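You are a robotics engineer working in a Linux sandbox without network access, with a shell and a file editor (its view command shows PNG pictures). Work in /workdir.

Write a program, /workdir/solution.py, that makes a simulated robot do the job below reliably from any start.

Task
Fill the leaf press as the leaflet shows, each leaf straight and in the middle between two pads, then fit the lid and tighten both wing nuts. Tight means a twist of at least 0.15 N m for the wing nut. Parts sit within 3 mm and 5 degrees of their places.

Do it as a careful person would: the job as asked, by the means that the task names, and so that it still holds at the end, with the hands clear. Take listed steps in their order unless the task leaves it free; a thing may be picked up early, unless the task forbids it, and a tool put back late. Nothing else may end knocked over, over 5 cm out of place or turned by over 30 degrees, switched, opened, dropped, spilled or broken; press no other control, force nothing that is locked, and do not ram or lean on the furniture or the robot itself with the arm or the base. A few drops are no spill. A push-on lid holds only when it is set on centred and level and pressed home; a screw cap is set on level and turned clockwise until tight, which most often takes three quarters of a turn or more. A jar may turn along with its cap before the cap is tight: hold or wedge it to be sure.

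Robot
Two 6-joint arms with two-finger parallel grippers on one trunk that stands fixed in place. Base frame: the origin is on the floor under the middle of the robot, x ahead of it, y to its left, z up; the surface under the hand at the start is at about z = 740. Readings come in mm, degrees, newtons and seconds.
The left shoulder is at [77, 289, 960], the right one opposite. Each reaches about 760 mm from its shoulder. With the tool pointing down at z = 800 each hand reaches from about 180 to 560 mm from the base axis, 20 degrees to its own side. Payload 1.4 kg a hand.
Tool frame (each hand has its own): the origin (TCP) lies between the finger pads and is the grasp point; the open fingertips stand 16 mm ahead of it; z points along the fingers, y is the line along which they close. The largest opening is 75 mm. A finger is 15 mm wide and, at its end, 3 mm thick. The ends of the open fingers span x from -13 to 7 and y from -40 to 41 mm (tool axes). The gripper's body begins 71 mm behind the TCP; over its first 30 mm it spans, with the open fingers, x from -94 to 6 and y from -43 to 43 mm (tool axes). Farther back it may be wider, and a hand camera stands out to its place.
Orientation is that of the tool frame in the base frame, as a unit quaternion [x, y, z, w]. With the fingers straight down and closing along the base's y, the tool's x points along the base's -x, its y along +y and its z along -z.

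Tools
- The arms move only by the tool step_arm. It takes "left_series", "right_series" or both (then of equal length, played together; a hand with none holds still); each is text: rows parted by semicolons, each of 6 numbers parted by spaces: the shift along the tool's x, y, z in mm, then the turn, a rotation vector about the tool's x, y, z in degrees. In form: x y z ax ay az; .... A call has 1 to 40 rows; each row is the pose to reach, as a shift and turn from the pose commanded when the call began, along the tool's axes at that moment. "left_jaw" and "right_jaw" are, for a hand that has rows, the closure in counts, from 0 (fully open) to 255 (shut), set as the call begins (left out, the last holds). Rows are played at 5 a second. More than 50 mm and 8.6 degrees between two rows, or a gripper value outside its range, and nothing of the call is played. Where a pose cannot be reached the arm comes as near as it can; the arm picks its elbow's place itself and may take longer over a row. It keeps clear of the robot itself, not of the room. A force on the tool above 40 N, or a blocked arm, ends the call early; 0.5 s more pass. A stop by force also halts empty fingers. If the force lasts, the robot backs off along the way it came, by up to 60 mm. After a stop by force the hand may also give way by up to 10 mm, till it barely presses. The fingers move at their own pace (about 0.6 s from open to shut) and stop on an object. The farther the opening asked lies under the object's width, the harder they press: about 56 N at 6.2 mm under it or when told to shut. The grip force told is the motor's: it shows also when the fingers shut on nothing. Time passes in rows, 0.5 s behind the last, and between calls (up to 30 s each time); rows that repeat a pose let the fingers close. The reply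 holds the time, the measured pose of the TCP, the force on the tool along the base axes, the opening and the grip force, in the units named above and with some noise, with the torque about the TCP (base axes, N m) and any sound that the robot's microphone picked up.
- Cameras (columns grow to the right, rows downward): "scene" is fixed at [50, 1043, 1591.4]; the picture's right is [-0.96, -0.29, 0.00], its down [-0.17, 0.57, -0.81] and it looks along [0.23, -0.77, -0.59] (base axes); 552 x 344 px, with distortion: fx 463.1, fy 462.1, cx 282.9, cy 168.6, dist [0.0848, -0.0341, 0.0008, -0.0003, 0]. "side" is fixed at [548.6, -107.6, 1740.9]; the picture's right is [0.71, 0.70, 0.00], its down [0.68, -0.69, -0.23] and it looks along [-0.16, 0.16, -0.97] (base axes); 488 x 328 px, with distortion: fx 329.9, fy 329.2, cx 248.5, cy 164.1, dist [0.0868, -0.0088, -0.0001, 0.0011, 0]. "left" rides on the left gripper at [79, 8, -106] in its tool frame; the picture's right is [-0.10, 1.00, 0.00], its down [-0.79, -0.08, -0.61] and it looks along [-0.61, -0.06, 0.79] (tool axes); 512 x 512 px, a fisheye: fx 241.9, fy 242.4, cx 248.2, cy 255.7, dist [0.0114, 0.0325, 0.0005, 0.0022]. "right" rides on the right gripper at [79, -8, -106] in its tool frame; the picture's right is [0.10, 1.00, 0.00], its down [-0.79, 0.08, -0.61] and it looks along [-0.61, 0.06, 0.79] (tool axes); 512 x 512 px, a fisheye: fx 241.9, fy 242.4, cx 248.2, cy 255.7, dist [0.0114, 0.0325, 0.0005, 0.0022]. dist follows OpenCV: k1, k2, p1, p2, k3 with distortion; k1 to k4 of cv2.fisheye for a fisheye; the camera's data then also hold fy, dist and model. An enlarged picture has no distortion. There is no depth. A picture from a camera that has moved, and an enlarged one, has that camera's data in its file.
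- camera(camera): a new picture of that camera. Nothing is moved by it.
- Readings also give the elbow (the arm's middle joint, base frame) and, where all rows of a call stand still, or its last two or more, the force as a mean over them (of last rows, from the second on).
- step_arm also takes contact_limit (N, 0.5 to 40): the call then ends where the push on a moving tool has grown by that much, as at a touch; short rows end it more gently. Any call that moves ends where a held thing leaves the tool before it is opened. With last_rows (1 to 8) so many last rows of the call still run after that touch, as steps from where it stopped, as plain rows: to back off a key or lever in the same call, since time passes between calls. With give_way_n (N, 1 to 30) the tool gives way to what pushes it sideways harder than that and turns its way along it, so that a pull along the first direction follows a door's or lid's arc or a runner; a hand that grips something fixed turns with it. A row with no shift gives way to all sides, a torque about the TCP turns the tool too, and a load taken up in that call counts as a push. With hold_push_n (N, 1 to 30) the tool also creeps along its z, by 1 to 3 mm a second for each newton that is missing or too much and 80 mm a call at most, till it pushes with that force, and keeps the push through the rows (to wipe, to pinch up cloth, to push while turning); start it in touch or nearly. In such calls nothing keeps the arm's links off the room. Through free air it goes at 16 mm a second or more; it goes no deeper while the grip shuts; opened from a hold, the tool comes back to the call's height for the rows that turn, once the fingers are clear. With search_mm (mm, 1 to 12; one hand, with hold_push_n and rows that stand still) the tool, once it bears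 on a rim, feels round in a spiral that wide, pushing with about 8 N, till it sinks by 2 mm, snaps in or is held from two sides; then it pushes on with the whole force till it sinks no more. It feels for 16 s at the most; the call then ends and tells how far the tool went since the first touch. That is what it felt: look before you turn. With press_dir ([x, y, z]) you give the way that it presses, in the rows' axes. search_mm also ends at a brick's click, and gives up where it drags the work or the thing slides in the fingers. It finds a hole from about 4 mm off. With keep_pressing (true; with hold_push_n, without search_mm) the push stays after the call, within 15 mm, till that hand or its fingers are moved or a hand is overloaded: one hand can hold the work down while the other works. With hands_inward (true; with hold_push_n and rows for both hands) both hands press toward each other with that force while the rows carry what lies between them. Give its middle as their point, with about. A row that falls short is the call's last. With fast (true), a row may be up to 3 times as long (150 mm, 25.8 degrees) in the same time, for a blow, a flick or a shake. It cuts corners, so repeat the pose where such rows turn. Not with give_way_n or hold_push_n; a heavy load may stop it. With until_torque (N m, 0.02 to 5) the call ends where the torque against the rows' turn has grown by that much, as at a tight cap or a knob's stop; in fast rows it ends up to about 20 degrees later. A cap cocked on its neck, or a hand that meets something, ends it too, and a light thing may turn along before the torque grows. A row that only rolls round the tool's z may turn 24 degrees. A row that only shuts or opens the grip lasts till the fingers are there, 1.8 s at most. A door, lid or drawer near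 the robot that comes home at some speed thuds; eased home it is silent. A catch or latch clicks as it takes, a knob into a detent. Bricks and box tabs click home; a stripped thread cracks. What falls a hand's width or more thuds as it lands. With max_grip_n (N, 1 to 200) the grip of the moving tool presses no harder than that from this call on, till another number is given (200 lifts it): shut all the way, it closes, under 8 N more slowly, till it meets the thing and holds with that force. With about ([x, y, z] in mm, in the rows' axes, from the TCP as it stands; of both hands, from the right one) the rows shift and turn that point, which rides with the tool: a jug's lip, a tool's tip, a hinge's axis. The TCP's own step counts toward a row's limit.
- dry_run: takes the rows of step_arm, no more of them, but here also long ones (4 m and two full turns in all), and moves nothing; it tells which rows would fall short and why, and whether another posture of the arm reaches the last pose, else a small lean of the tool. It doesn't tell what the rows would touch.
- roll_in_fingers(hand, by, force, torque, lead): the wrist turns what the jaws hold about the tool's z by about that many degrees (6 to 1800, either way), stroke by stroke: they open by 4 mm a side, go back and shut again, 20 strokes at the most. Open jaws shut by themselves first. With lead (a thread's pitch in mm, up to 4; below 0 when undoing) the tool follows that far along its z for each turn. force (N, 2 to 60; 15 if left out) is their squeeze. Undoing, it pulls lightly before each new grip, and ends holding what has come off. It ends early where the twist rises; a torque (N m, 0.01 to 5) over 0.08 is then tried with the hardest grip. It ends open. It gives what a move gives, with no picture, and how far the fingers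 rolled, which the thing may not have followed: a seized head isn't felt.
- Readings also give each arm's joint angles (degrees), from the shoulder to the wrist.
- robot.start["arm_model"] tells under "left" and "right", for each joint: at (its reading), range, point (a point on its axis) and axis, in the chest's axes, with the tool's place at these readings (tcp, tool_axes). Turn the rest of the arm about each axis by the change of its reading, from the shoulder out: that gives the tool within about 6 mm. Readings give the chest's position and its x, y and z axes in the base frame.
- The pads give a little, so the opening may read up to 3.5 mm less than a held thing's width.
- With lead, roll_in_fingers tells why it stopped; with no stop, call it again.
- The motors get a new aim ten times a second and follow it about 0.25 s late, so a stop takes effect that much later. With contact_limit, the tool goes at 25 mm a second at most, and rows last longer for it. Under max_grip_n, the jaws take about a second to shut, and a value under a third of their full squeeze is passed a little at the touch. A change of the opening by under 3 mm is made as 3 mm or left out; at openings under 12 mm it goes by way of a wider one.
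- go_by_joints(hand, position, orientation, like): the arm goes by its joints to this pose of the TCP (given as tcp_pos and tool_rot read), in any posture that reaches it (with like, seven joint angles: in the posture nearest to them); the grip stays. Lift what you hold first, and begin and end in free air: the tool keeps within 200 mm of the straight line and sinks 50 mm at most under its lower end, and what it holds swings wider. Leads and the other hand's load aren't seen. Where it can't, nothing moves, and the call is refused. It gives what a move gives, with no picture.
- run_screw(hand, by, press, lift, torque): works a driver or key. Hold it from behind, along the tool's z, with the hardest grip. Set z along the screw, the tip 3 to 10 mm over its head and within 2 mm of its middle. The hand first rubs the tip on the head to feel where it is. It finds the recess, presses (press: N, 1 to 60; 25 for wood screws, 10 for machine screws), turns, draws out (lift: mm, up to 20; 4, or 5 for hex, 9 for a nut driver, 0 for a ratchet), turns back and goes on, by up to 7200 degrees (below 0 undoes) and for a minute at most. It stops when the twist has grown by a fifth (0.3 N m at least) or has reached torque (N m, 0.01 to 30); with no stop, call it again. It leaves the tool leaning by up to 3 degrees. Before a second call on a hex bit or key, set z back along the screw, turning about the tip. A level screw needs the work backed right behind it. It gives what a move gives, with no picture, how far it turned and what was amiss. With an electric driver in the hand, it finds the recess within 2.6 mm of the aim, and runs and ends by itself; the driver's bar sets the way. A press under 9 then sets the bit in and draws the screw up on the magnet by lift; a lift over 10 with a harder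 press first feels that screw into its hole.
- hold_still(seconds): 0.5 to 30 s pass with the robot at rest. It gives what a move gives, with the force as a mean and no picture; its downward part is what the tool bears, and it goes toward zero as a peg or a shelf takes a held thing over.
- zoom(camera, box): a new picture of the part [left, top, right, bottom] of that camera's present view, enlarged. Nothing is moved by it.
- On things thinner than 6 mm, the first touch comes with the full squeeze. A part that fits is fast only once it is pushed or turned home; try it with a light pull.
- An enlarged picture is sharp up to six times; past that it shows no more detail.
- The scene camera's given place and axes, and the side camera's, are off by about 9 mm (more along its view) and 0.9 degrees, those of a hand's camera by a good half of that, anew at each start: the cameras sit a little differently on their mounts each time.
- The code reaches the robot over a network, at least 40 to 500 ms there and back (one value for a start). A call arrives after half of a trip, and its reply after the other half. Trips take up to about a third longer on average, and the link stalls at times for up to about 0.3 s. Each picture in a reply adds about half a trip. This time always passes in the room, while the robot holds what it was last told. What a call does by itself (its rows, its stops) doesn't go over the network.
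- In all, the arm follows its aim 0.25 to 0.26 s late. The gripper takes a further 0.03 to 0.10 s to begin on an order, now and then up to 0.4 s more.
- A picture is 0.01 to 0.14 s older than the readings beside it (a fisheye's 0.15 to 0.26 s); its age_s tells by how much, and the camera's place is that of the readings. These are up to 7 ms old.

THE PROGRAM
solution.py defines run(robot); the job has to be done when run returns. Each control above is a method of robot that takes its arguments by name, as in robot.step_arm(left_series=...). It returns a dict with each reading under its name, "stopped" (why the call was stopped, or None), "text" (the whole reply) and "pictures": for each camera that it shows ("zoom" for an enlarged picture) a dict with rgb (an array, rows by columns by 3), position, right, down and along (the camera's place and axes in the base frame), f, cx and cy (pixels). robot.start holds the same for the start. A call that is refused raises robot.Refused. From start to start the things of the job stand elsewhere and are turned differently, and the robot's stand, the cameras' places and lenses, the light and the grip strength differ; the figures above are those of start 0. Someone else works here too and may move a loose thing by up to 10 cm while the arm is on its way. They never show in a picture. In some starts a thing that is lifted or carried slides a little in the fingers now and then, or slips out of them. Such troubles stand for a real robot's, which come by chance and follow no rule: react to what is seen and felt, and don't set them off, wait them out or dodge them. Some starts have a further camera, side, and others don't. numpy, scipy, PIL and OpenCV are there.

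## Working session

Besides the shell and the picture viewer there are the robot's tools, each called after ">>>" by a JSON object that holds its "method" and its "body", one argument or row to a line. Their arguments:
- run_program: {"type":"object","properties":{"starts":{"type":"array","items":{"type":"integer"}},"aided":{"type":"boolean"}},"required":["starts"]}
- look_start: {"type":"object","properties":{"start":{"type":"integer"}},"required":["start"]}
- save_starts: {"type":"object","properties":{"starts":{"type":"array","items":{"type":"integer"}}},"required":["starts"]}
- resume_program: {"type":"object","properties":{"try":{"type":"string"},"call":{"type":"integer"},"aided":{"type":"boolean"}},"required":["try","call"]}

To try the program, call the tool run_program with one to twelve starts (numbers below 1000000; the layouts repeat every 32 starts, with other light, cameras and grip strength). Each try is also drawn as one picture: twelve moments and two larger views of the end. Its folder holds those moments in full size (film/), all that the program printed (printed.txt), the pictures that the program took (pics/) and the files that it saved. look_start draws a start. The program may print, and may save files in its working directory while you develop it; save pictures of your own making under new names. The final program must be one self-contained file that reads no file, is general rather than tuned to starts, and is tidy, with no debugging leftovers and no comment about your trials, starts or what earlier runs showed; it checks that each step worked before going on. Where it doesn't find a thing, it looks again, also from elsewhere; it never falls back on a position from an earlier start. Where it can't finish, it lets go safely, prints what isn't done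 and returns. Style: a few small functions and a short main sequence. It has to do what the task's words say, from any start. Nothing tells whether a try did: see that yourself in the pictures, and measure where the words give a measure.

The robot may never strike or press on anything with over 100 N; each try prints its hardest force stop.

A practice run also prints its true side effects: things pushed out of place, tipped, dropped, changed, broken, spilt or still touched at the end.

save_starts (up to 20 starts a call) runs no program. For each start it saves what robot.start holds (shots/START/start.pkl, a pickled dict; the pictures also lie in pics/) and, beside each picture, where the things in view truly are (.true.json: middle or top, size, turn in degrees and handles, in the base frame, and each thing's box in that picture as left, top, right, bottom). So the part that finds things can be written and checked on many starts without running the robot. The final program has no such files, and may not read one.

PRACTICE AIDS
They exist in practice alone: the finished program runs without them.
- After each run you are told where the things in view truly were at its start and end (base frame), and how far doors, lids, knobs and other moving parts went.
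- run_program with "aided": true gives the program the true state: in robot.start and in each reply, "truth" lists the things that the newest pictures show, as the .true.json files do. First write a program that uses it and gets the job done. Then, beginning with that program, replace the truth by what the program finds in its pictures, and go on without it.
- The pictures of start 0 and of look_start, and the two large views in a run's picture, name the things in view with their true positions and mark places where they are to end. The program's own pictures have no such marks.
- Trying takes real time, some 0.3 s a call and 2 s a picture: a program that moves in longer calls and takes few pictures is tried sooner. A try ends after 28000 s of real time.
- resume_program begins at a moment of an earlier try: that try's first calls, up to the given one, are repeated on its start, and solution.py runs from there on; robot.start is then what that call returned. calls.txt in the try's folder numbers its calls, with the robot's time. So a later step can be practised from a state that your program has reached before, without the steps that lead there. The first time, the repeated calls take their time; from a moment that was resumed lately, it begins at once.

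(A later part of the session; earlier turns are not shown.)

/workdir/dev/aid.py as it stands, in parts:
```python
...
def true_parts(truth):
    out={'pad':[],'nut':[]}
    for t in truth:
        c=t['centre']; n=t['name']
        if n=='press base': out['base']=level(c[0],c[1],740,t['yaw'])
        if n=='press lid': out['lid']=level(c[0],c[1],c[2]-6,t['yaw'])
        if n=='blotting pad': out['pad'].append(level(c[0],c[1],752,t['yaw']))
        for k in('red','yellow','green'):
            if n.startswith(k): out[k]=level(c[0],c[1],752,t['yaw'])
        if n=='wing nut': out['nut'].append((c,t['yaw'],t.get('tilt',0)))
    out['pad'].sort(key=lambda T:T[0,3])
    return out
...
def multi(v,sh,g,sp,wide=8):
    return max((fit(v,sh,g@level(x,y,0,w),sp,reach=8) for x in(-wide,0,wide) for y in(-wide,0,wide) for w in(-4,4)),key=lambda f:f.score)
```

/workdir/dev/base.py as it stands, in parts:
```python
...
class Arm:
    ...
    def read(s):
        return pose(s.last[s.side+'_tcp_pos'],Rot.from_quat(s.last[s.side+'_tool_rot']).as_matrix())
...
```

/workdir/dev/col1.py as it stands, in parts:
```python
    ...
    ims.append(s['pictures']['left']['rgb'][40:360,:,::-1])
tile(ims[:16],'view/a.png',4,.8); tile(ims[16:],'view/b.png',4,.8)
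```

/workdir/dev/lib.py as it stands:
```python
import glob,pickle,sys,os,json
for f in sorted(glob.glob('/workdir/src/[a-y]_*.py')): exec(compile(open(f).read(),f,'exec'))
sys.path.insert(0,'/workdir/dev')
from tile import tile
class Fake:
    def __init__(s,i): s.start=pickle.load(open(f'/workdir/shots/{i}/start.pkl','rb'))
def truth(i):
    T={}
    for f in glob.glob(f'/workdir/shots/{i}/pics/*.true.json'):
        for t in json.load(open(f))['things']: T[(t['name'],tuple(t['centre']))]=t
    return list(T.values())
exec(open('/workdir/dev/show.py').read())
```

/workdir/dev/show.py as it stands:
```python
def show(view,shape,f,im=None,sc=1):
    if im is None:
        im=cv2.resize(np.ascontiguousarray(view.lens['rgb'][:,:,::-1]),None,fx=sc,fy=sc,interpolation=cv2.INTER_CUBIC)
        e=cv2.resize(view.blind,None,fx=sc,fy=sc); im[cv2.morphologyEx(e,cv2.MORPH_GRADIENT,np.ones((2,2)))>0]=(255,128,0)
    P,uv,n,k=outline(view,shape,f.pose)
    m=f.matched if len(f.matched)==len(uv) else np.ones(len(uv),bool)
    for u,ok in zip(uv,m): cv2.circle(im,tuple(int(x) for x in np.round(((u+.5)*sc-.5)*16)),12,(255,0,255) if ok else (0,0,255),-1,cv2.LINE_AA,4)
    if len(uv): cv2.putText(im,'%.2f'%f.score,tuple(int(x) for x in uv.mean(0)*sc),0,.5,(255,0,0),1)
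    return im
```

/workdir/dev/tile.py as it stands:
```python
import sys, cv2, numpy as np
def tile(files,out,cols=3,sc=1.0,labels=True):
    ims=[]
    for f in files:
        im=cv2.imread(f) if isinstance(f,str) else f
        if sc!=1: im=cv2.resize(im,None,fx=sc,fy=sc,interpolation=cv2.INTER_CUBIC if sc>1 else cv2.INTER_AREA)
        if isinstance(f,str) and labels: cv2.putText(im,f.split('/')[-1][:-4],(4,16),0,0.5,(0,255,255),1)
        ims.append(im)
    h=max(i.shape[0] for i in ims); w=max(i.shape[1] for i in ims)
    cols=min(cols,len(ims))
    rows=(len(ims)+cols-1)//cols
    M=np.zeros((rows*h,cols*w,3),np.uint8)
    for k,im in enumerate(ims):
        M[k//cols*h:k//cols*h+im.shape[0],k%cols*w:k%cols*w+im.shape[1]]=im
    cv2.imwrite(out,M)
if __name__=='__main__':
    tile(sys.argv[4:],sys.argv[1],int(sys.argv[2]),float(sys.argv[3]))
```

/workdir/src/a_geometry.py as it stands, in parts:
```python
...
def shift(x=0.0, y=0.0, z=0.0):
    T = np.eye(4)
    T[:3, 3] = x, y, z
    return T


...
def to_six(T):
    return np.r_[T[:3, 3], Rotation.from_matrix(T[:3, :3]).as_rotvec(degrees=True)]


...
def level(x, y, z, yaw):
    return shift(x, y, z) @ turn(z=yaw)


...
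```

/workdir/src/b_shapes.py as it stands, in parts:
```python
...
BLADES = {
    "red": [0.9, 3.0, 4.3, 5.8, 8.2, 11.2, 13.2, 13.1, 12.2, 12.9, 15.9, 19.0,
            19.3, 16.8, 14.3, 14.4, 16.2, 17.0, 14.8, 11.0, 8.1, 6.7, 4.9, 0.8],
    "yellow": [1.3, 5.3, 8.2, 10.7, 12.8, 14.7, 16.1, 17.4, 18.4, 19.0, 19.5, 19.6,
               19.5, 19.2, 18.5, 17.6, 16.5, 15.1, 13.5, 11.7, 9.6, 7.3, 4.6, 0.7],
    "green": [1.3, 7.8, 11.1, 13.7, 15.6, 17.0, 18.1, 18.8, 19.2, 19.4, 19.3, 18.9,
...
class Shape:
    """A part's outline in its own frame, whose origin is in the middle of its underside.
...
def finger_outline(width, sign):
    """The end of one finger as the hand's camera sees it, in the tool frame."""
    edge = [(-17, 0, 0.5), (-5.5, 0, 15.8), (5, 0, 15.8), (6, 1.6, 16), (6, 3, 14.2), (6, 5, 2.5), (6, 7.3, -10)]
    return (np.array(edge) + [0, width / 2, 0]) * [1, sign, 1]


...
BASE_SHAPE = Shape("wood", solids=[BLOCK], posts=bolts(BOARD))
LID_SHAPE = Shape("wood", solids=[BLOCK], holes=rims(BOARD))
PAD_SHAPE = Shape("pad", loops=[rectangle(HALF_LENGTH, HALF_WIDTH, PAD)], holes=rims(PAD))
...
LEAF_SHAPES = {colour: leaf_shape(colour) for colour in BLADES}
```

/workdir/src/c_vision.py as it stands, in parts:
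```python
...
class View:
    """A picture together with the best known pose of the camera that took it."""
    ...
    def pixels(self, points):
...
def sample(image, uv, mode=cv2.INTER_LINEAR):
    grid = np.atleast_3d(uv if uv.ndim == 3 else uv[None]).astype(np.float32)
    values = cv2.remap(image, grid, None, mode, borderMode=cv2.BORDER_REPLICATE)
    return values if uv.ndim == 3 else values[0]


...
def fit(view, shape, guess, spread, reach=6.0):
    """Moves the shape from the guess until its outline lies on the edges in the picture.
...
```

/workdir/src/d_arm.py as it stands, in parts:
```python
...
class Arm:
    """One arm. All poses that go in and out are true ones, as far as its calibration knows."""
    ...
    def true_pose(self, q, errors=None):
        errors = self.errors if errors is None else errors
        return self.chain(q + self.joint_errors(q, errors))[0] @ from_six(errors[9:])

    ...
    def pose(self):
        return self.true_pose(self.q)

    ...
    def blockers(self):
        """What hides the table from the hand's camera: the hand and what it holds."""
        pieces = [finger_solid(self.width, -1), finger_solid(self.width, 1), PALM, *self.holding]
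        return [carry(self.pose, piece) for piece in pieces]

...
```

```bash
cd /workdir && tail -3 runs/008_start23/calls.txt | cut -c1-400; cat > dev/cal4.py <<'E'
from lib import *
exec(open('/workdir/dev/aid.py').read())
SH={'base':BASE_SHAPE,'lid':LID_SHAPE,**LEAF_SHAPES}
class R: pass
for run in sys.argv[1:]:
    D=pickle.load(open(f'runs/{run}/log.pkl','rb')); r=R(); r.start=D['start']; out=[]; ims=[]
    for d in D['log']:
        a=Arm(r,d['side']); a.q=d['q']; a.mount=d['mount']; a.width=d['width']
        v=View(d['zoom'],a.pose@a.mount,a.blockers()); sh=SH.get(d['name'],PAD_SHAPE)
        f=multi(v,sh,d['g'],[20,20,10,4,4,8])
        print(d['side'],d['name'],'%.2f'%f.score,to_six(inv(d['g'])@f.pose),d['q'])
        out.append({**{k:d[k] for k in d if k!='zoom'},'C':inv(a.pose)@f.pose,'score':f.score,'firm':f.firmness})
        ims.append(show(v,sh,f))
    pickle.dump(dict(out=out,start={k:v for k,v in D['start'].items()}),open(f'dev/obs_{run}.pkl','wb'))
    tile(ims,f'view/{run}.png',8,.4)
E
rm dev/cal1.pkl dev/cal2.pkl; time python3 dev/cal4.py 008_start0 008_start1
```

```text
91 151.7 s step_arm
92 151.9 s zoom
93 152.9 s step_arm
left base 0.97 [  1.44 -10.82   1.96  -0.73  -1.66   3.43] [39.5  46.13 72.18 64.13 96.15 21.88]
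left base 0.95 [-1.42 -9.77  3.1  -0.9  -1.37  3.54] [ 41.1   41.77  79.06  60.98  85.39 -16.77]
left base 0.94 [  5.34 -10.46   5.46  -1.8   -1.55   4.13] [ 38.89  25.71 102.36  40.07  98.72  46.31]
left base 0.97 [ -1.06 -13.03   4.42  -2.11  -1.2    3.68] [ 42.69  26.65 100.87  37.5   88.52 -16.5 ]
left base 0.95 [ -1.85 -11.14   3.34  -1.62  -1.86   3.74] [ 47.62  37.49  83.75  56.22  93.27 -30.91]
left base 0.92 [  0.04 -10.31   4.94  -1.75  -1.96   3.72] [ 47.82  31.19  93.76  51.36  94.21 -41.74]
left base 0.91 [-4.27 -5.26  4.65 -1.13  0.19  3.69] [ 35.69  27.19  99.12  46.93  60.36 -61.67]
left base 0.98 [ 4.99 -5.77  2.37 -0.03 -1.38  3.99] [33.48 31.28 94.2  54.68 89.98 70.93]
left base 0.98 [ 5.75 -6.82  2.71 -0.28 -1.41  4.15] [31.8  31.   98.01 49.5  89.86 72.66]
left pad0 0.99 [0.12 4.   0.6  1.83 0.46 4.35] [  2.83  23.1  106.87  47.97  87.47  38.51]
left pad0 1.00 [ 1.77 -0.25  0.64  1.88  0.59  4.06] [ 6.59 27.   99.76 53.58 83.8  -4.57]
left pad0 0.99 [ 1.73  1.37 -0.24  2.15  0.54  4.05] [  8.48  29.07 100.14  51.39  92.45  13.76]
left pad1 1.00 [ 5.79  3.3   3.18  1.88 -1.79  4.45] [  5.58  22.51 107.23  20.71  92.67   2.74]
left pad1 0.99 [ 1.55 -2.34  1.11  1.56  0.79  3.98] [  8.86  48.67  66.15  69.09  85.58 -43.7 ]
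left pad1 1.00 [0.57 2.12 0.51 2.92 0.15 4.24] [  7.71  44.35  75.57  59.37  93.87 -11.67]
right base 0.97 [ -1.46 -12.98   3.07  -1.27   1.93  -4.  ] [ 56.55  59.29  46.21  71.82  94.92 -25.36]
right base 0.97 [  5.2  -10.92  -0.91  -1.21   2.35  -4.4 ] [ 44.92  33.17  91.29  48.81  92.57 108.97]
right base 0.95 [-2.63 -7.39  1.19 -0.28  2.21 -3.72] [51.71 47.4  62.74 55.87 97.65 12.95]
right base 0.96 [ -1.68 -11.99   3.07  -1.12   1.79  -3.97] [ 55.99  56.92  50.52  69.78  95.97 -22.85]
right base 0.97 [ 0.31 -5.89 -2.32  0.52  2.8  -3.83] [50.61 31.97 96.4  22.52 99.3  28.52]
right base 0.95 [ 6.65 -8.4   0.98 -0.23  0.57 -3.52] [ 56.    43.09  75.    59.41 119.62  85.2 ]
right base 0.98 [ -0.19 -11.26   4.26  -0.88   1.7   -4.2 ] [54.52 69.36 26.05 83.61 95.13 -9.08]
right base 0.95 [ -4.91 -15.85   1.57  -1.62   3.3   -4.13] [ 54.21  44.32  69.57  54.38  81.16 -43.3 ]
right base 0.97 [ -1.32 -15.41   4.34  -1.84   2.19  -4.29] [ 54.34  62.27  37.5   81.15  88.29 -30.96]
right green 0.99 [ 9.47  1.67  0.71 -1.   -0.97 -3.79] [ 40.99  23.02 109.6   47.66  90.51  40.42]
right green 0.98 [10.24 -3.73 -0.99 -1.79 -1.56 -3.51] [ 45.66  14.83 118.8   31.57  87.63  -4.  ]
right green 0.99 [ 8.4   5.23 -1.98 -0.95 -1.61 -4.27] [ 43.8    9.23 122.54  40.9  104.11  83.17]
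right red 0.93 [10.04 -3.44  1.28 -1.85 -1.91 -4.07] [ 37.87  37.18  86.17  56.19  90.07 -20.43]
right red 0.94 [ 3.92 -0.17 -4.37 -2.13 -0.49 -3.75] [ 37.98  13.48 124.05  19.33 109.33  39.81]
right red 0.98 [ 5.33 -0.77 -2.53 -1.26 -0.98 -3.98] [ 34.91  23.47 105.17  39.23 100.01  22.96]
right yellow 0.97 [ 9.65 -2.82 -2.14 -0.89 -0.39 -4.15] [ 30.24  40.88  78.78  58.1   92.16 -43.85]
right yellow 0.98 [ 6.52 -4.03 -5.03 -2.81  0.21 -3.81] [ 27.58  30.11  96.22  37.57  88.98 -29.07]
right yellow 0.99 [ 6.87  2.44 -2.08 -2.92 -2.41 -4.26] [15.41 37.87 81.82 65.78 89.88 92.41]
right lid 1.00 [ 7.8  -4.18 -3.42 -3.   -1.02 -3.81] [ 24.39  47.62  69.91  54.94  92.38 -71.12]
right lid 0.99 [ 7.84 -8.6  -3.97 -4.64 -1.2  -3.49] [ 13.44  42.71  76.34  52.05  61.23 -82.24]
right lid 1.00 [ 9.11 -3.97 -1.96 -2.78 -1.23 -3.94] [ 23.64  54.14  57.6   67.58  90.06 -76.49]
left base 0.99 [-4.34  8.53  1.57  1.67  2.26 -4.69] [30.11 43.47 76.93 60.62 96.49 11.84]
left base 0.97 [-9.26 12.48  1.77  1.99  3.41 -4.77] [ 31.22  39.4   82.95  59.88  85.89 -26.41]
left base 0.76 [-8.92  3.79 -0.2  -0.37  3.81 -5.12] [ 27.23  24.34 104.7   37.39  96.04  34.83]
left base 1.00 [-12.24  10.26   4.61   0.99   3.64  -5.01] [ 31.73  24.67 103.97  36.81  85.72 -27.22]
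left base 0.97 [-10.71  14.53   1.99   2.15   2.79  -4.96] [ 37.74  33.25  90.75  52.7   93.12 -40.99]
left base 0.96 [-10.85  14.08   3.72   2.01   2.85  -4.8 ] [ 36.85  27.62  99.23  48.71  93.55 -52.81]
left base 0.91 [-17.78  11.15   4.55   2.6    5.7   -3.7 ] [ 24.14  28.31  97.14  53.98  59.5  -75.38]
left base 0.64 [-3.76  7.13  1.86 10.25  1.88 -4.58] [22.37 31.83 93.27 55.13 90.26 59.81]
left base 0.64 [-2.83  6.67  2.15  9.44  2.14 -4.68] [20.58 31.66 96.96 49.77 89.72 60.96]
left pad0 0.99 [-12.32   3.33   2.39   3.79   1.63  -4.3 ] [-31.25  13.16 120.49  46.29  86.81   4.27]
left pad0 0.99 [-8.35  7.36  0.84  4.23  0.8  -4.44] [-25.36  13.8  118.39  51.32  85.03 -36.56]
left pad0 0.98 [-9.81  5.06  1.14  3.5   1.01 -4.63] [-23.12  13.85 121.76  43.09  92.45 -18.12]
left pad1 0.97 [-13.89   7.76   6.65   3.58   3.11  -4.48] [-21.67   7.68 126.33  18.    79.65 -20.98]
left pad1 0.99 [-1.92  9.7  -0.72  4.65 -0.61 -4.4 ] [-11.86  28.87  99.83  56.79  86.88 -64.17]
left pad1 0.99 [-7.55  6.79  0.91  3.86  0.21 -4.3 ] [-14.01  25.87 105.63  45.77  93.07 -33.23]
left pad2 0.99 [-3.53 -0.41  4.59  0.82  0.9  -4.19] [-10.53  25.04 103.07  34.34 114.15  49.05]
left pad2 0.97 [ 1.91 10.17  1.2   3.37 -0.52 -4.43] [ -6.7   36.04  87.02  58.39  90.04 -86.  ]
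left pad2 0.99 [-5.72  8.25 -0.12  4.39 -0.34 -4.38] [ -7.9   43.64  73.07  60.4   92.62 -38.96]
right base 0.94 [-3.6  -0.77  4.02  1.42  1.82 -1.69] [ 53.1   49.49  65.75  35.35  84.03 -19.26]
right base 0.95 [-6.32 -0.42  3.93  1.58  1.89 -1.72] [ 52.31  49.58  65.52  37.88  76.88 -30.5 ]
right base 0.94 [-4.02 -1.21  4.24  1.34  1.54 -1.59] [53.34 49.72 63.84 37.05 92.71 -0.18]
right base 0.95 [-6.25  0.34  2.97  1.82  1.97 -1.23] [ 49.4   55.51  52.68  50.65  67.7  -34.45]
right base 0.99 [-7.12  0.79  1.71  1.38  1.3  -0.44] [ 46.81  57.14  47.75  71.33  90.95 105.09]
right base 1.00 [-6.43 -0.06  3.63  1.19  1.76 -0.16] [ 50.15  62.72  34.2   78.32 104.8   91.78]
right base 0.96 [-6.67  1.26  2.67  2.22  2.07 -0.76] [ 48.14  65.35  34.32  69.23  61.09 -53.39]
right base 1.00 [-6.27 -1.02  3.63  1.21  1.84 -0.3 ] [ 49.65  65.7   32.34  76.92 104.23  85.35]
right base 0.95 [-4.85 -1.6   5.49  1.03  1.78 -1.45] [ 55.11  52.43  59.6   41.87 105.3   18.36]
right green 0.99 [ 6.92  6.82  3.9   1.66 -2.79 -0.07] [ 50.96  24.97 105.32  49.36  96.71  -2.04]
right green 1.00 [ 5.25  4.85 -0.82  0.53 -2.54 -1.54] [ 43.87   1.85 136.43  12.19  83.41  -2.95]
right green 0.99 [ 6.97  5.12  3.28  1.52 -2.69  0.28] [ 48.09  24.4  103.35  52.12  91.43  -2.48]
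right red 0.97 [ 7.25  4.33  0.31  1.43 -2.96 -0.45] [ 35.7   28.5   94.1   50.28 103.36  49.24]
right red 0.99 [ 6.28  1.43 -2.28  0.87 -2.92 -0.23] [28.57 30.43 93.74 50.82 85.45 45.47]
right red 0.99 [ 5.44  3.03  1.35  0.82 -3.33 -0.55] [ 38.62  26.97  97.1   41.77  85.84 -20.45]
right yellow 0.97 [ 5.81 -1.21 -3.97 -0.52 -3.58  0.23] [21.09 46.42 70.16 70.45 89.03 96.38]
right yellow 0.97 [ 3.83  1.16  1.77  0.65 -2.55  0.56] [ 32.55  57.05  52.    73.86  85.83 -39.9 ]
right yellow 0.99 [ 3.33  2.26 -2.1  -0.38 -2.04 -1.27] [ 29.33  29.95  98.23  23.21  82.17 -13.26]
right lid 0.98 [ 5.57  1.63 -3.92  0.15 -2.24 -0.27] [ 19.12  48.74  62.57  63.75  91.56 109.46]
right lid 0.98 [ 1.7   5.57  5.82  0.64 -3.25  0.12] [ 30.67  72.98  20.02  85.44  90.47 -75.85]
right lid 0.96 [ 4.2   1.21 -3.65 -0.1  -2.23 -0.17] [ 18.79  53.63  58.67  66.44  90.31 112.68]
real	0m25.441s
user	0m25.454s
sys	0m0.116s
```

```bash
cd /workdir && cat > dev/cal5.py <<'E'
from lib import *
exec(open('/workdir/dev/aid.py').read())
class R: pass
for run in sys.argv[1:]:
  D=pickle.load(open(f'dev/obs_{run}.pkl','rb')); r=R(); r.start=D['start']
  for side in('left','right'):
    a=Arm(r,side); obs=[o for o in D['out'] if o['side']==side]
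    prev=a.q
    for o in obs: o['dir']=np.sign(o['q']-o['aim'])*-1; o['mv']=np.sign(o['q']-prev); prev=o['q']
    obs=[o for o in obs if o['score']>.85]
    names=sorted({o['name'] for o in obs})
    for model in ('offs','sag','sag+bl1','sag+bl','sag+bl+ecc'):
        def res(x,raw=False):
            e=x[:15]; bl=x[15:21]; ec=x[21:33]; ob=x[33:].reshape(-1,4); out=[]
            for o in obs:
                k=names.index(o['name']); G=o['g']@level(*ob[k])
                q=o['q']+bl*o['mv']+ec[:6]*np.sin(np.radians(o['q']-a.rest))+ec[6:]*(np.cos(np.radians(o['q']-a.rest))-1)
                d=to_six(inv(G)@a.true_pose(q,e)@o['C'])
                out.append(d if raw else d/([.4,.4,.4,.3,.2,.1] if o['name'] not in BLADES else [.8,.6,1,1,.7,.3]))
            if raw: return np.array(out)
            sp=np.array([2,2,2,3,3,4,2,2,2,2,2,2,.6,.6,.6]); 
            if model=='offs': sp[6:9]=1e-3
            b=np.full(6,1e-3)
            if 'bl' in model: b[0]=.5
            if 'bl' in model and 'bl1' not in model: b[:]=.5
            return np.concatenate(out+[e/sp,bl/b,ec/(1 if 'ecc' in model else 1e-3),(ob/[.5,.5,.5,.4]).ravel()])
        x=least_squares(res,np.zeros(33+4*len(names)),x_scale='jac').x
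        d=res(x,True); big=np.array([o['name'] not in BLADES for o in obs])
        print(run,side,model,'rms',np.sqrt((d[big]**2).mean(0)),np.sqrt((d[~big]**2).mean(0)) if (~big).any() else '');print('     ',x[:6],x[6:9],x[9:15],x[15:21],x[21:33] if 'ecc' in model else '')
    print(dict(zip(names,x[33:].reshape(-1,4))))
E
time python3 dev/cal5.py 008_start0 008_start1
```

```text
008_start0 left offs rms [0.98 0.99 0.7  0.63 0.3  0.2 ] 
      [-0.25  1.22 -0.8   0.88 -0.34 -3.87] [-0.  0.  0.] [ 0.76  0.56 -2.32  0.46  0.4   0.05] [-0. -0.  0. -0. -0. -0.] 
008_start0 left sag rms [0.86 0.68 0.57 0.6  0.27 0.21] 
      [-0.28  2.75 -2.17  1.76 -0.36 -3.9 ] [-1.07  0.45  2.82] [1.32 0.41 1.   0.45 0.34 0.06] [-0. -0.  0. -0. -0. -0.] 
008_start0 left sag+bl1 rms [0.5  0.52 0.53 0.58 0.27 0.09] 
      [-0.34  3.04 -2.42  1.27 -0.36 -4.22] [-1.14  1.31  0.85] [-0.07 -0.4  -2.01  0.42  0.26  0.12] [-0.21 -0.    0.   -0.   -0.    0.  ] 
008_start0 left sag+bl rms [0.48 0.47 0.52 0.57 0.28 0.09] 
      [-0.35  2.73 -2.47  1.32 -0.37 -4.21] [-0.94  1.34  0.78] [-0.09 -0.42 -1.66  0.41  0.27  0.12] [-0.21 -0.03  0.01 -0.02 -0.02  0.  ] 
008_start0 left sag+bl+ecc rms [0.21 0.3  0.46 0.54 0.28 0.11] 
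      [-0.76  0.77 -2.16  1.18 -0.36 -4.18] [ 0.69  0.83 -0.04] [-0.56 -0.4  -0.72  0.41  0.15  0.12] [-0.16 -0.05 -0.02 -0.04 -0.06 -0.02] [-1.51 -0.83  0.13 -1.34 -0.29  0.15 -0.69  0.36  0.94  1.22 -0.85  0.01]
{'base': array([ 1.07, -1.11,  1.42,  0.42]), 'pad0': array([-0.66, -0.82, -0.28, -0.14]), 'pad1': array([-0.27, -0.66, -1.19, -0.15])}
008_start0 right offs rms [0.84 0.86 1.07 0.25 0.44 0.18] [1.22 1.04 1.3  0.76 0.8  0.25]
      [ 1.09 -0.82  1.38 -2.79  0.19 -3.47] [ 0. -0. -0.] [ 0.53  1.35 -0.9   0.48  0.31 -0.17] [-0.  0. -0.  0.  0. -0.] 
008_start0 right sag rms [0.78 0.83 0.39 0.28 0.31 0.18] [1.43 0.92 0.63 0.85 0.63 0.24]
      [ 1.2  -3.79  3.86 -3.33  0.33 -3.4 ] [ 1.65 -1.85  0.32] [ 0.66  0.96 -0.62  0.43  0.32 -0.14] [-0.  0. -0.  0. -0. -0.] 
008_start0 right sag+bl1 rms [0.71 0.93 0.39 0.3  0.32 0.14] [1.37 0.73 0.67 0.85 0.64 0.26]
      [ 1.17 -3.35  3.72 -3.45  0.34 -3.46] [ 1.5  -1.73 -0.26] [ 0.44  1.17 -2.18  0.43  0.3  -0.16] [-0.07  0.   -0.    0.   -0.   -0.  ] 
008_start0 right sag+bl rms [0.81 0.79 0.37 0.3  0.26 0.1 ] [1.32 0.61 0.65 0.89 0.68 0.24]
      [ 1.19 -3.28  4.2  -3.6   0.4  -3.29] [ 1.48 -2.22  1.39] [ 0.28  1.11 -2.54  0.44  0.23 -0.15] [-0.1  -0.07 -0.11  0.06 -0.07 -0.06] 
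008_start0 right sag+bl+ecc rms [0.65 0.64 0.35 0.3  0.22 0.13] [0.92 0.57 0.58 0.98 0.69 0.23]
      [ 0.97 -1.96  2.69 -3.77  0.42 -3.35] [-0.04  0.05  0.26] [ 0.11  0.37 -0.47  0.48  0.22 -0.1 ] [-0.13 -0.08 -0.11  0.02 -0.09 -0.05] [ 1.01  0.52 -0.59 -0.02 -0.31 -0.1   0.2  -0.07 -0.45 -1.   -0.2  -0.1 ]
{'base': array([-1.05, -1.03,  2.06,  0.6 ]), 'green': array([ 1.35,  1.1 , -0.08,  0.68]), 'lid': array([-1.77,  1.04, -1.11,  0.14]), 'red': array([ 0.39,  0.27, -0.11,  0.33]), 'yellow': array([-0.6 ,  1.01, -0.66,  0.31])}
008_start1 left offs rms [1.34 1.36 0.94 0.71 0.38 0.15] 
      [ 0.35  1.72 -1.51  2.31  1.22  4.49] [-0.  0.  0.] [-0.1   0.72 -0.87  0.5   0.75 -0.15] [-0. -0.  0. -0.  0. -0.] 
008_start1 left sag rms [1.01 1.19 0.39 0.76 0.28 0.15] 
      [ 0.19  4.76 -3.55  3.47  1.15  4.37] [-2.07  0.72  2.79] [ 0.57 -0.68  1.97  0.32  0.58 -0.05] [-0. -0.  0. -0.  0. -0.] 
008_start1 left sag+bl1 rms [0.77 1.01 0.4  0.76 0.28 0.07] 
      [ 0.23  4.88 -3.57  3.28  1.09  4.45] [-2.08  0.85  2.24] [ 0.74 -0.6   0.96  0.28  0.64 -0.06] [-0.17 -0.    0.   -0.    0.   -0.  ] 
008_start1 left sag+bl rms [0.74 1.   0.36 0.76 0.29 0.07] 
      [ 0.21  4.98 -3.56  2.99  1.1   4.46] [-2.06  1.05  1.23] [ 0.59 -0.78 -0.49  0.31  0.64 -0.05] [-0.18 -0.02  0.01 -0.04  0.09 -0.02] 
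008_start1 left sag+bl+ecc rms [0.34 0.24 0.3  0.72 0.24 0.11] 
      [ 2.    3.59 -3.61  3.67  1.15  4.46] [-0.69  0.58  1.73] [-0.12 -0.14  0.95  0.15  0.32 -0.09] [-0.13  0.01  0.04 -0.   -0.03 -0.07] [-2.42 -0.56  0.64 -0.55 -0.56  0.21  1.68 -0.58  0.36  1.64 -1.05 -0.03]
{'base': array([-0.65,  0.46,  0.34,  1.22]), 'pad0': array([-1.32, -0.95,  0.93, -1.37]), 'pad1': array([ 0.01, -0.45, -0.54, -0.87]), 'pad2': array([ 0.57, -0.52, -0.65, -0.52])}
008_start1 right offs rms [0.71 0.52 1.12 0.54 0.36 0.16] [0.85 0.92 1.36 0.51 0.63 0.21]
      [-0.88 -0.08  0.34 -0.49 -2.79 -1.32] [0. 0. 0.] [ 1.26  1.57  0.66 -0.22 -0.59 -0.14] [-0.  0. -0.  0.  0. -0.] 
008_start1 right sag rms [0.61 0.65 0.69 0.52 0.33 0.16] [1.07 0.96 0.97 0.62 0.56 0.21]
      [-0.88 -3.34  2.92 -0.95 -2.76 -1.26] [ 1.71 -2.13  2.49] [ 1.44  1.47  2.29 -0.14 -0.61 -0.13] [-0.  0. -0.  0.  0. -0.] 
008_start1 right sag+bl1 rms [0.38 0.7  0.72 0.54 0.35 0.12] [0.86 0.72 1.08 0.58 0.56 0.17]
      [-0.88 -2.61  2.69 -1.19 -2.78 -1.34] [ 1.46 -1.81  1.22] [ 0.92  1.72 -0.56 -0.2  -0.61 -0.15] [-0.08  0.   -0.    0.   -0.    0.  ] 
008_start1 right sag+bl rms [0.36 0.69 0.72 0.53 0.35 0.12] [0.8  0.76 1.07 0.59 0.55 0.17]
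      [-0.88 -2.62  2.69 -1.21 -2.79 -1.36] [ 1.44 -1.77  1.47] [ 0.85  1.76 -0.43 -0.21 -0.64 -0.15] [-0.09  0.02  0.    0.02 -0.04  0.  ] 
008_start1 right sag+bl+ecc rms [0.26 0.42 0.5  0.48 0.24 0.09] [0.49 0.64 1.03 1.02 0.67 0.19]
      [-0.87 -3.01  1.69 -2.2  -2.66 -1.14] [0.93 0.99 0.63] [ 0.64  1.2   1.06 -0.1  -0.62 -0.11] [-0.13 -0.05 -0.06 -0.    0.01 -0.03] [ 0.44 -0.04 -0.2   0.31 -0.81  0.13 -0.43 -0.15 -1.13 -0.34 -0.02 -0.29]
{'base': array([-0.43, -0.8 ,  1.42,  0.09]), 'green': array([-0.02, -0.1 ,  0.4 ,  0.47]), 'lid': array([ 0.  ,  1.12, -1.  ,  0.08]), 'red': array([-0.34,  0.21,  0.01,  0.32]), 'yellow': array([-0.29, -0.6 , -0.46,  0.32])}
real	1m14.148s
user	1m38.798s
sys	0m0.056s
```

View /workdir/view/008_start1.png

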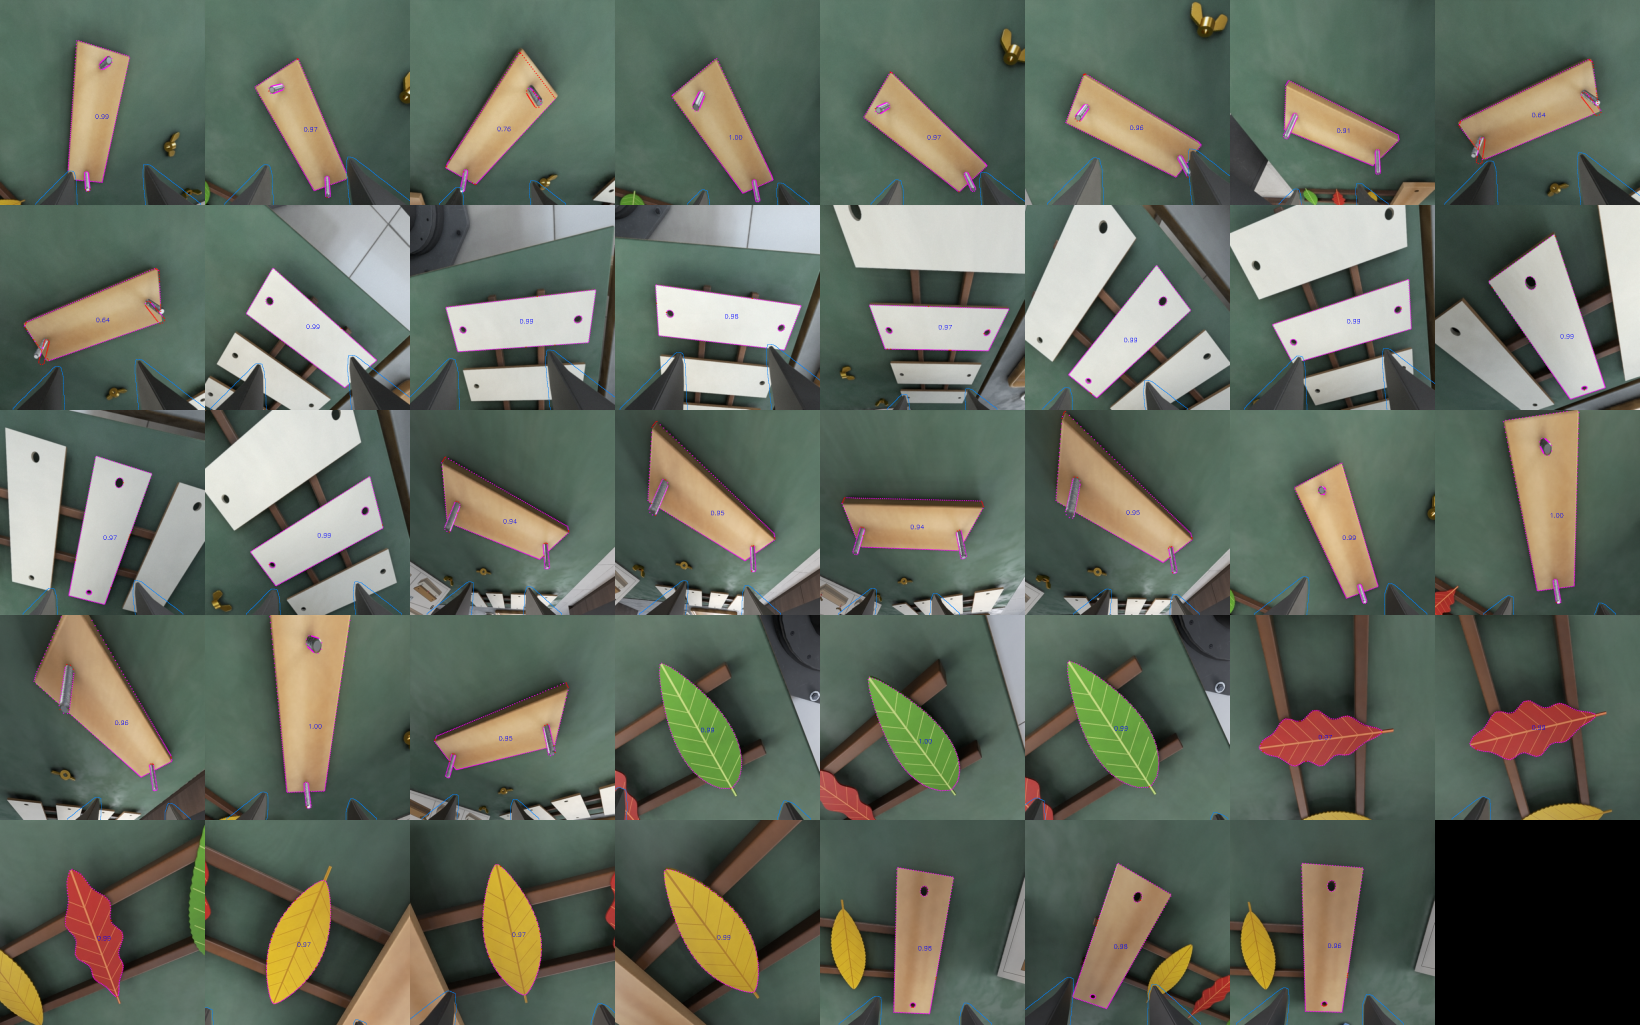

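```bash
cd /workdir && ls runs/008_start1/pics | head; cat > dev/t_fing3.py <<'E'
from lib import *
exec(open('/workdir/dev/aid.py').read())
def load_pic(f):
    d=json.load(open(f[:-4]+'.json')); d['rgb']=cv2.imread(f)[:,:,::-1]; return d
f=sorted(glob.glob('runs/008_start1/pics/*zoom*.png'))[0]; print(f); p=load_pic(f); print({k:v for k,v in p.items() if k!='rgb'})
a=Arm(Fake(1),'left'); v=View(p,a.mount)
sh=Shape('finger',loops=[finger_outline(a.width,s) for s in(-1,1)])
fs=[fit(v,sh,shift(x,y,z),[8,8,8,.3,.3,.3]) for x in(-6,0,6) for y in(-8,0,8) for z in (-6,6)]
fs.sort(key=lambda f:-f.score)
for f in fs[:6]: print(to_six(f.pose),f.score)
cv2.imwrite('view/a.png',show(v,sh,fs[0],sc=2))
E
python3 dev/t_fing3.py
```

```text
000_left.json
000_left.png
000_right.json
000_right.png
000_scene.json
000_scene.png
000_side.json
000_side.png
002_zoom.json
002_zoom.png
runs/008_start1/pics/002_zoom.png
{'position': [173.0, 485.4, 1063.3], 'right': [0.0976, 0.9952, 0.0093], 'down': [0.7902, -0.0831, 0.6073], 'along': [0.6052, -0.0519, -0.7944], 'f': 509.0, 'cx': 252.5, 'cy': 265.7, 'age_s': 0.175}
[-1.5   3.08 11.12 -0.25 -0.01 -0.02] 0.7857142857142857
[-1.5   3.07 11.14 -0.23 -0.02 -0.03] 0.7857142857142857
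[-1.5   3.08 11.12 -0.23 -0.02 -0.02] 0.7857142857142857
[-1.5   3.07 11.15 -0.23 -0.02 -0.03] 0.7738095238095238
[-1.51  3.08 11.15 -0.24 -0.03 -0.02] 0.7738095238095238
[ 5.59  7.16 -1.54 -0.06 -0.09  0.08] 0.5833333333333334
```

View /workdir/view/a.png

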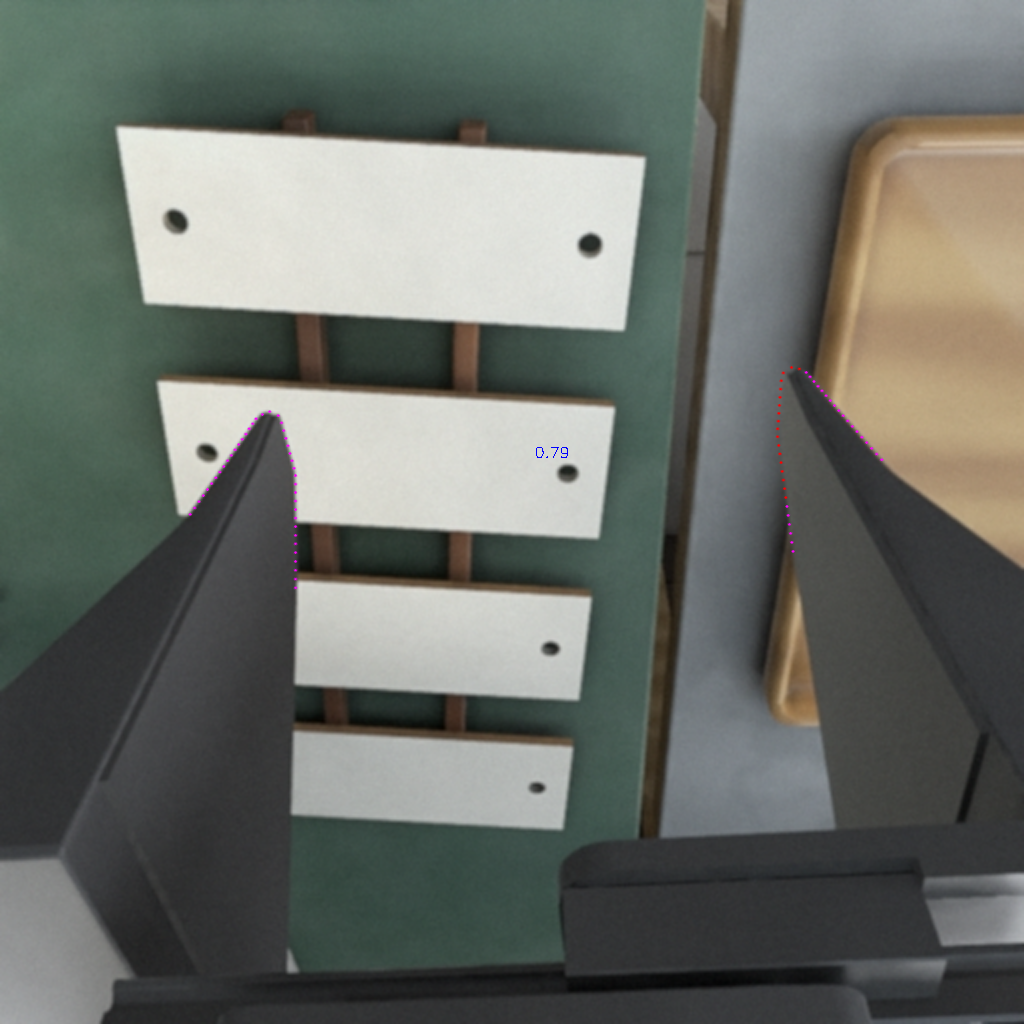

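```bash
cd /workdir && python3 - <<'E'
import pickle
s=pickle.load(open('shots/0/start.pkl','rb'))
print(s['arm_model']['left']); print(s['arm_model']['right']['range']); print(s['text'][:1500])
E
python3 - <<'E'
import sys; sys.path.insert(0,'/workdir/dev')
import os; os.chdir('/workdir')
from lib import *
ims=[cv2.resize(np.ascontiguousarray(Fake(i).start['pictures']['scene']['rgb'][:,:,::-1]),None,fx=1.5,fy=1.5,interpolation=cv2.INTER_CUBIC) for i in (1,17,21,24)]
tile(ims,'view/a.png',2)
E
```

```text
{'at': [33.58, 20.4, 0.0, 80.74, 78.77, 90.22, 33.54], 'range': [[-148.0, 173.0], [-88.0, 118.0], [0.0, 0.0], [2.0, 175.0], [-88.0, 88.0], [2.0, 178.0], [-118.0, 118.0]], 'point': [[60.0, 300.0, -40.9], [76.6, 288.9, 0.0], [76.6, 288.9, 0.0], [153.3, 238.0, 247.4], [363.2, 98.6, 259.0], [396.3, 76.8, 185.0], [363.5, 98.7, 149.7]], 'axis': [[0.0, 0.0, -1.0], [0.5531, 0.8331, 0.0], [0.0, 0.0, 0.0], [0.5531, 0.8331, 0.0], [0.5531, 0.8331, 0.0], [0.8331, -0.5531, 0.0015], [-0.0034, -0.0024, 1.0]], 'slides': [False, False, False, False, False, False, False], 'tcp': [319.9, 99.0, 18.5], 'tool_axes': [[-1.0, 0.0008, -0.0034], [0.0007, 1.0, 0.0024], [0.0034, 0.0024, -1.0]]}
[[-148.0, 173.0], [-88.0, 118.0], [0.0, 0.0], [2.0, 175.0], [-88.0, 88.0], [2.0, 178.0], [-118.0, 118.0]]
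t: 0.0
left_tcp_pos: [319.8, 98.9, 978.5]
left_tool_rot: [0.0, 1.0, 0.001, 0.002]
left_ft_force: [-0.4, 0.3, -0.6]
left_moment: [0.0, -0.02, -0.01]
left_gripper_width: 74.9
left_finger_force: 0.0
left_joint angles: [33.6, 20.4, 0.0, 80.7, 78.8, 90.2, 33.5]
left_elbow: [153.1, 238.0, 1207.1]
right_tcp_pos: [343.0, -194.2, 958.1]
right_tool_rot: [0.0, 1.0, 0.001, -0.002]
right_ft_force: [0.2, 0.1, 0.0]
right_moment: [-0.02, 0.0, 0.0]
right_gripper_width: 74.9
right_finger_force: 0.0
right_joint angles: [17.9, 15.9, 0.0, 91.4, 72.9, 89.9, 17.9]
right_elbow: [148.0, -272.2, 1213.9]
chest position: [0.0, -0.0, 960.1]
chest axes: [[1.0, 0.0, 0.0], [0.0, 1.0, 0.0], [0.0, 0.0, 1.0]]
```

View /workdir/view/a.png

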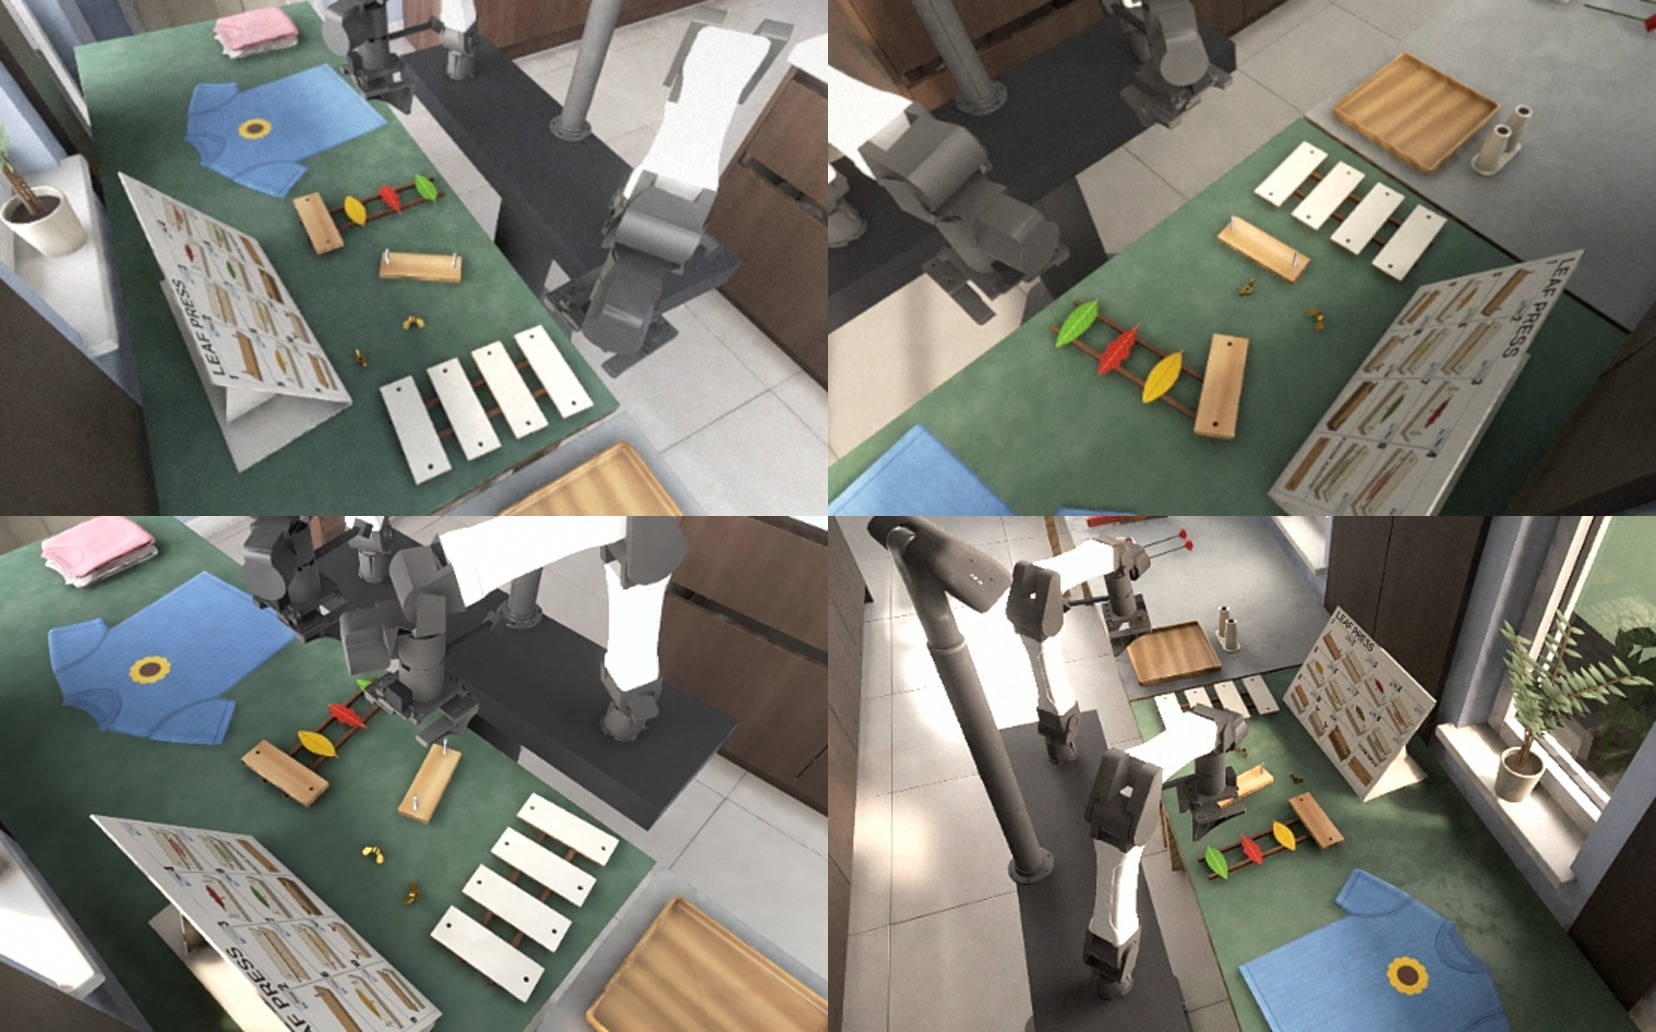

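```bash
cd /workdir && cat > dev/leaflet.py <<'E'
from lib import *
ims=[]
for i in range(32):
    st=Fake(i).start; best=None
    tt={t['name']:t for t in truth(i)}
    # leaflet pose: from truth if given
    a=Arm(Fake(i),'left'); b=Arm(Fake(i),'right')
    base=tt['press base']['centre']
    arm=min((a,b),key=lambda k:abs(k.pose[1,3]-base[1]))
    v=View(st['pictures'][arm.side],arm.pose@arm.mount)
    x0=max(t['centre'][0] for t in truth(i) if 'nut' in t['name'] or 'lid' in t['name'])+90
    G=np.stack(np.meshgrid(np.arange(330,-330,-1.6),np.arange(330,-20,-1.6)),-1)
    P=np.dstack([x0+G[...,1]*.42,base[1]*.6+G[...,0],740+G[...,1]*.9])
    im=np.clip(sample(v.rgb,v.pixels(P))[:,:,::-1],0,255).astype(np.uint8).copy()
    cv2.putText(im,str(i),(4,16),0,.6,(0,255,255),2); ims.append(im)
tile(ims[:16],'view/a.png',4); tile(ims[16:],'view/b.png',4)
E
python3 dev/leaflet.py; ls view runs/003_start0/pics
```

```text
runs/003_start0/pics:
000_left.json
000_left.png
000_right.json
000_right.png
000_scene.json
000_scene.png
000_side.json
000_side.png
001_zoom.json
001_zoom.png
002_zoom.json
002_zoom.png
003_zoom.json
003_zoom.png
004_zoom.json
004_zoom.png
005_zoom.json
005_zoom.png
006_zoom.json
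006_zoom.png
007_zoom.json
007_zoom.png
008_zoom.json
008_zoom.png
012_left.json
012_left.png

view:
008_start0.png
008_start1.png
a.png
b.png
right_a.png
scene_a.png
side_a.png
```

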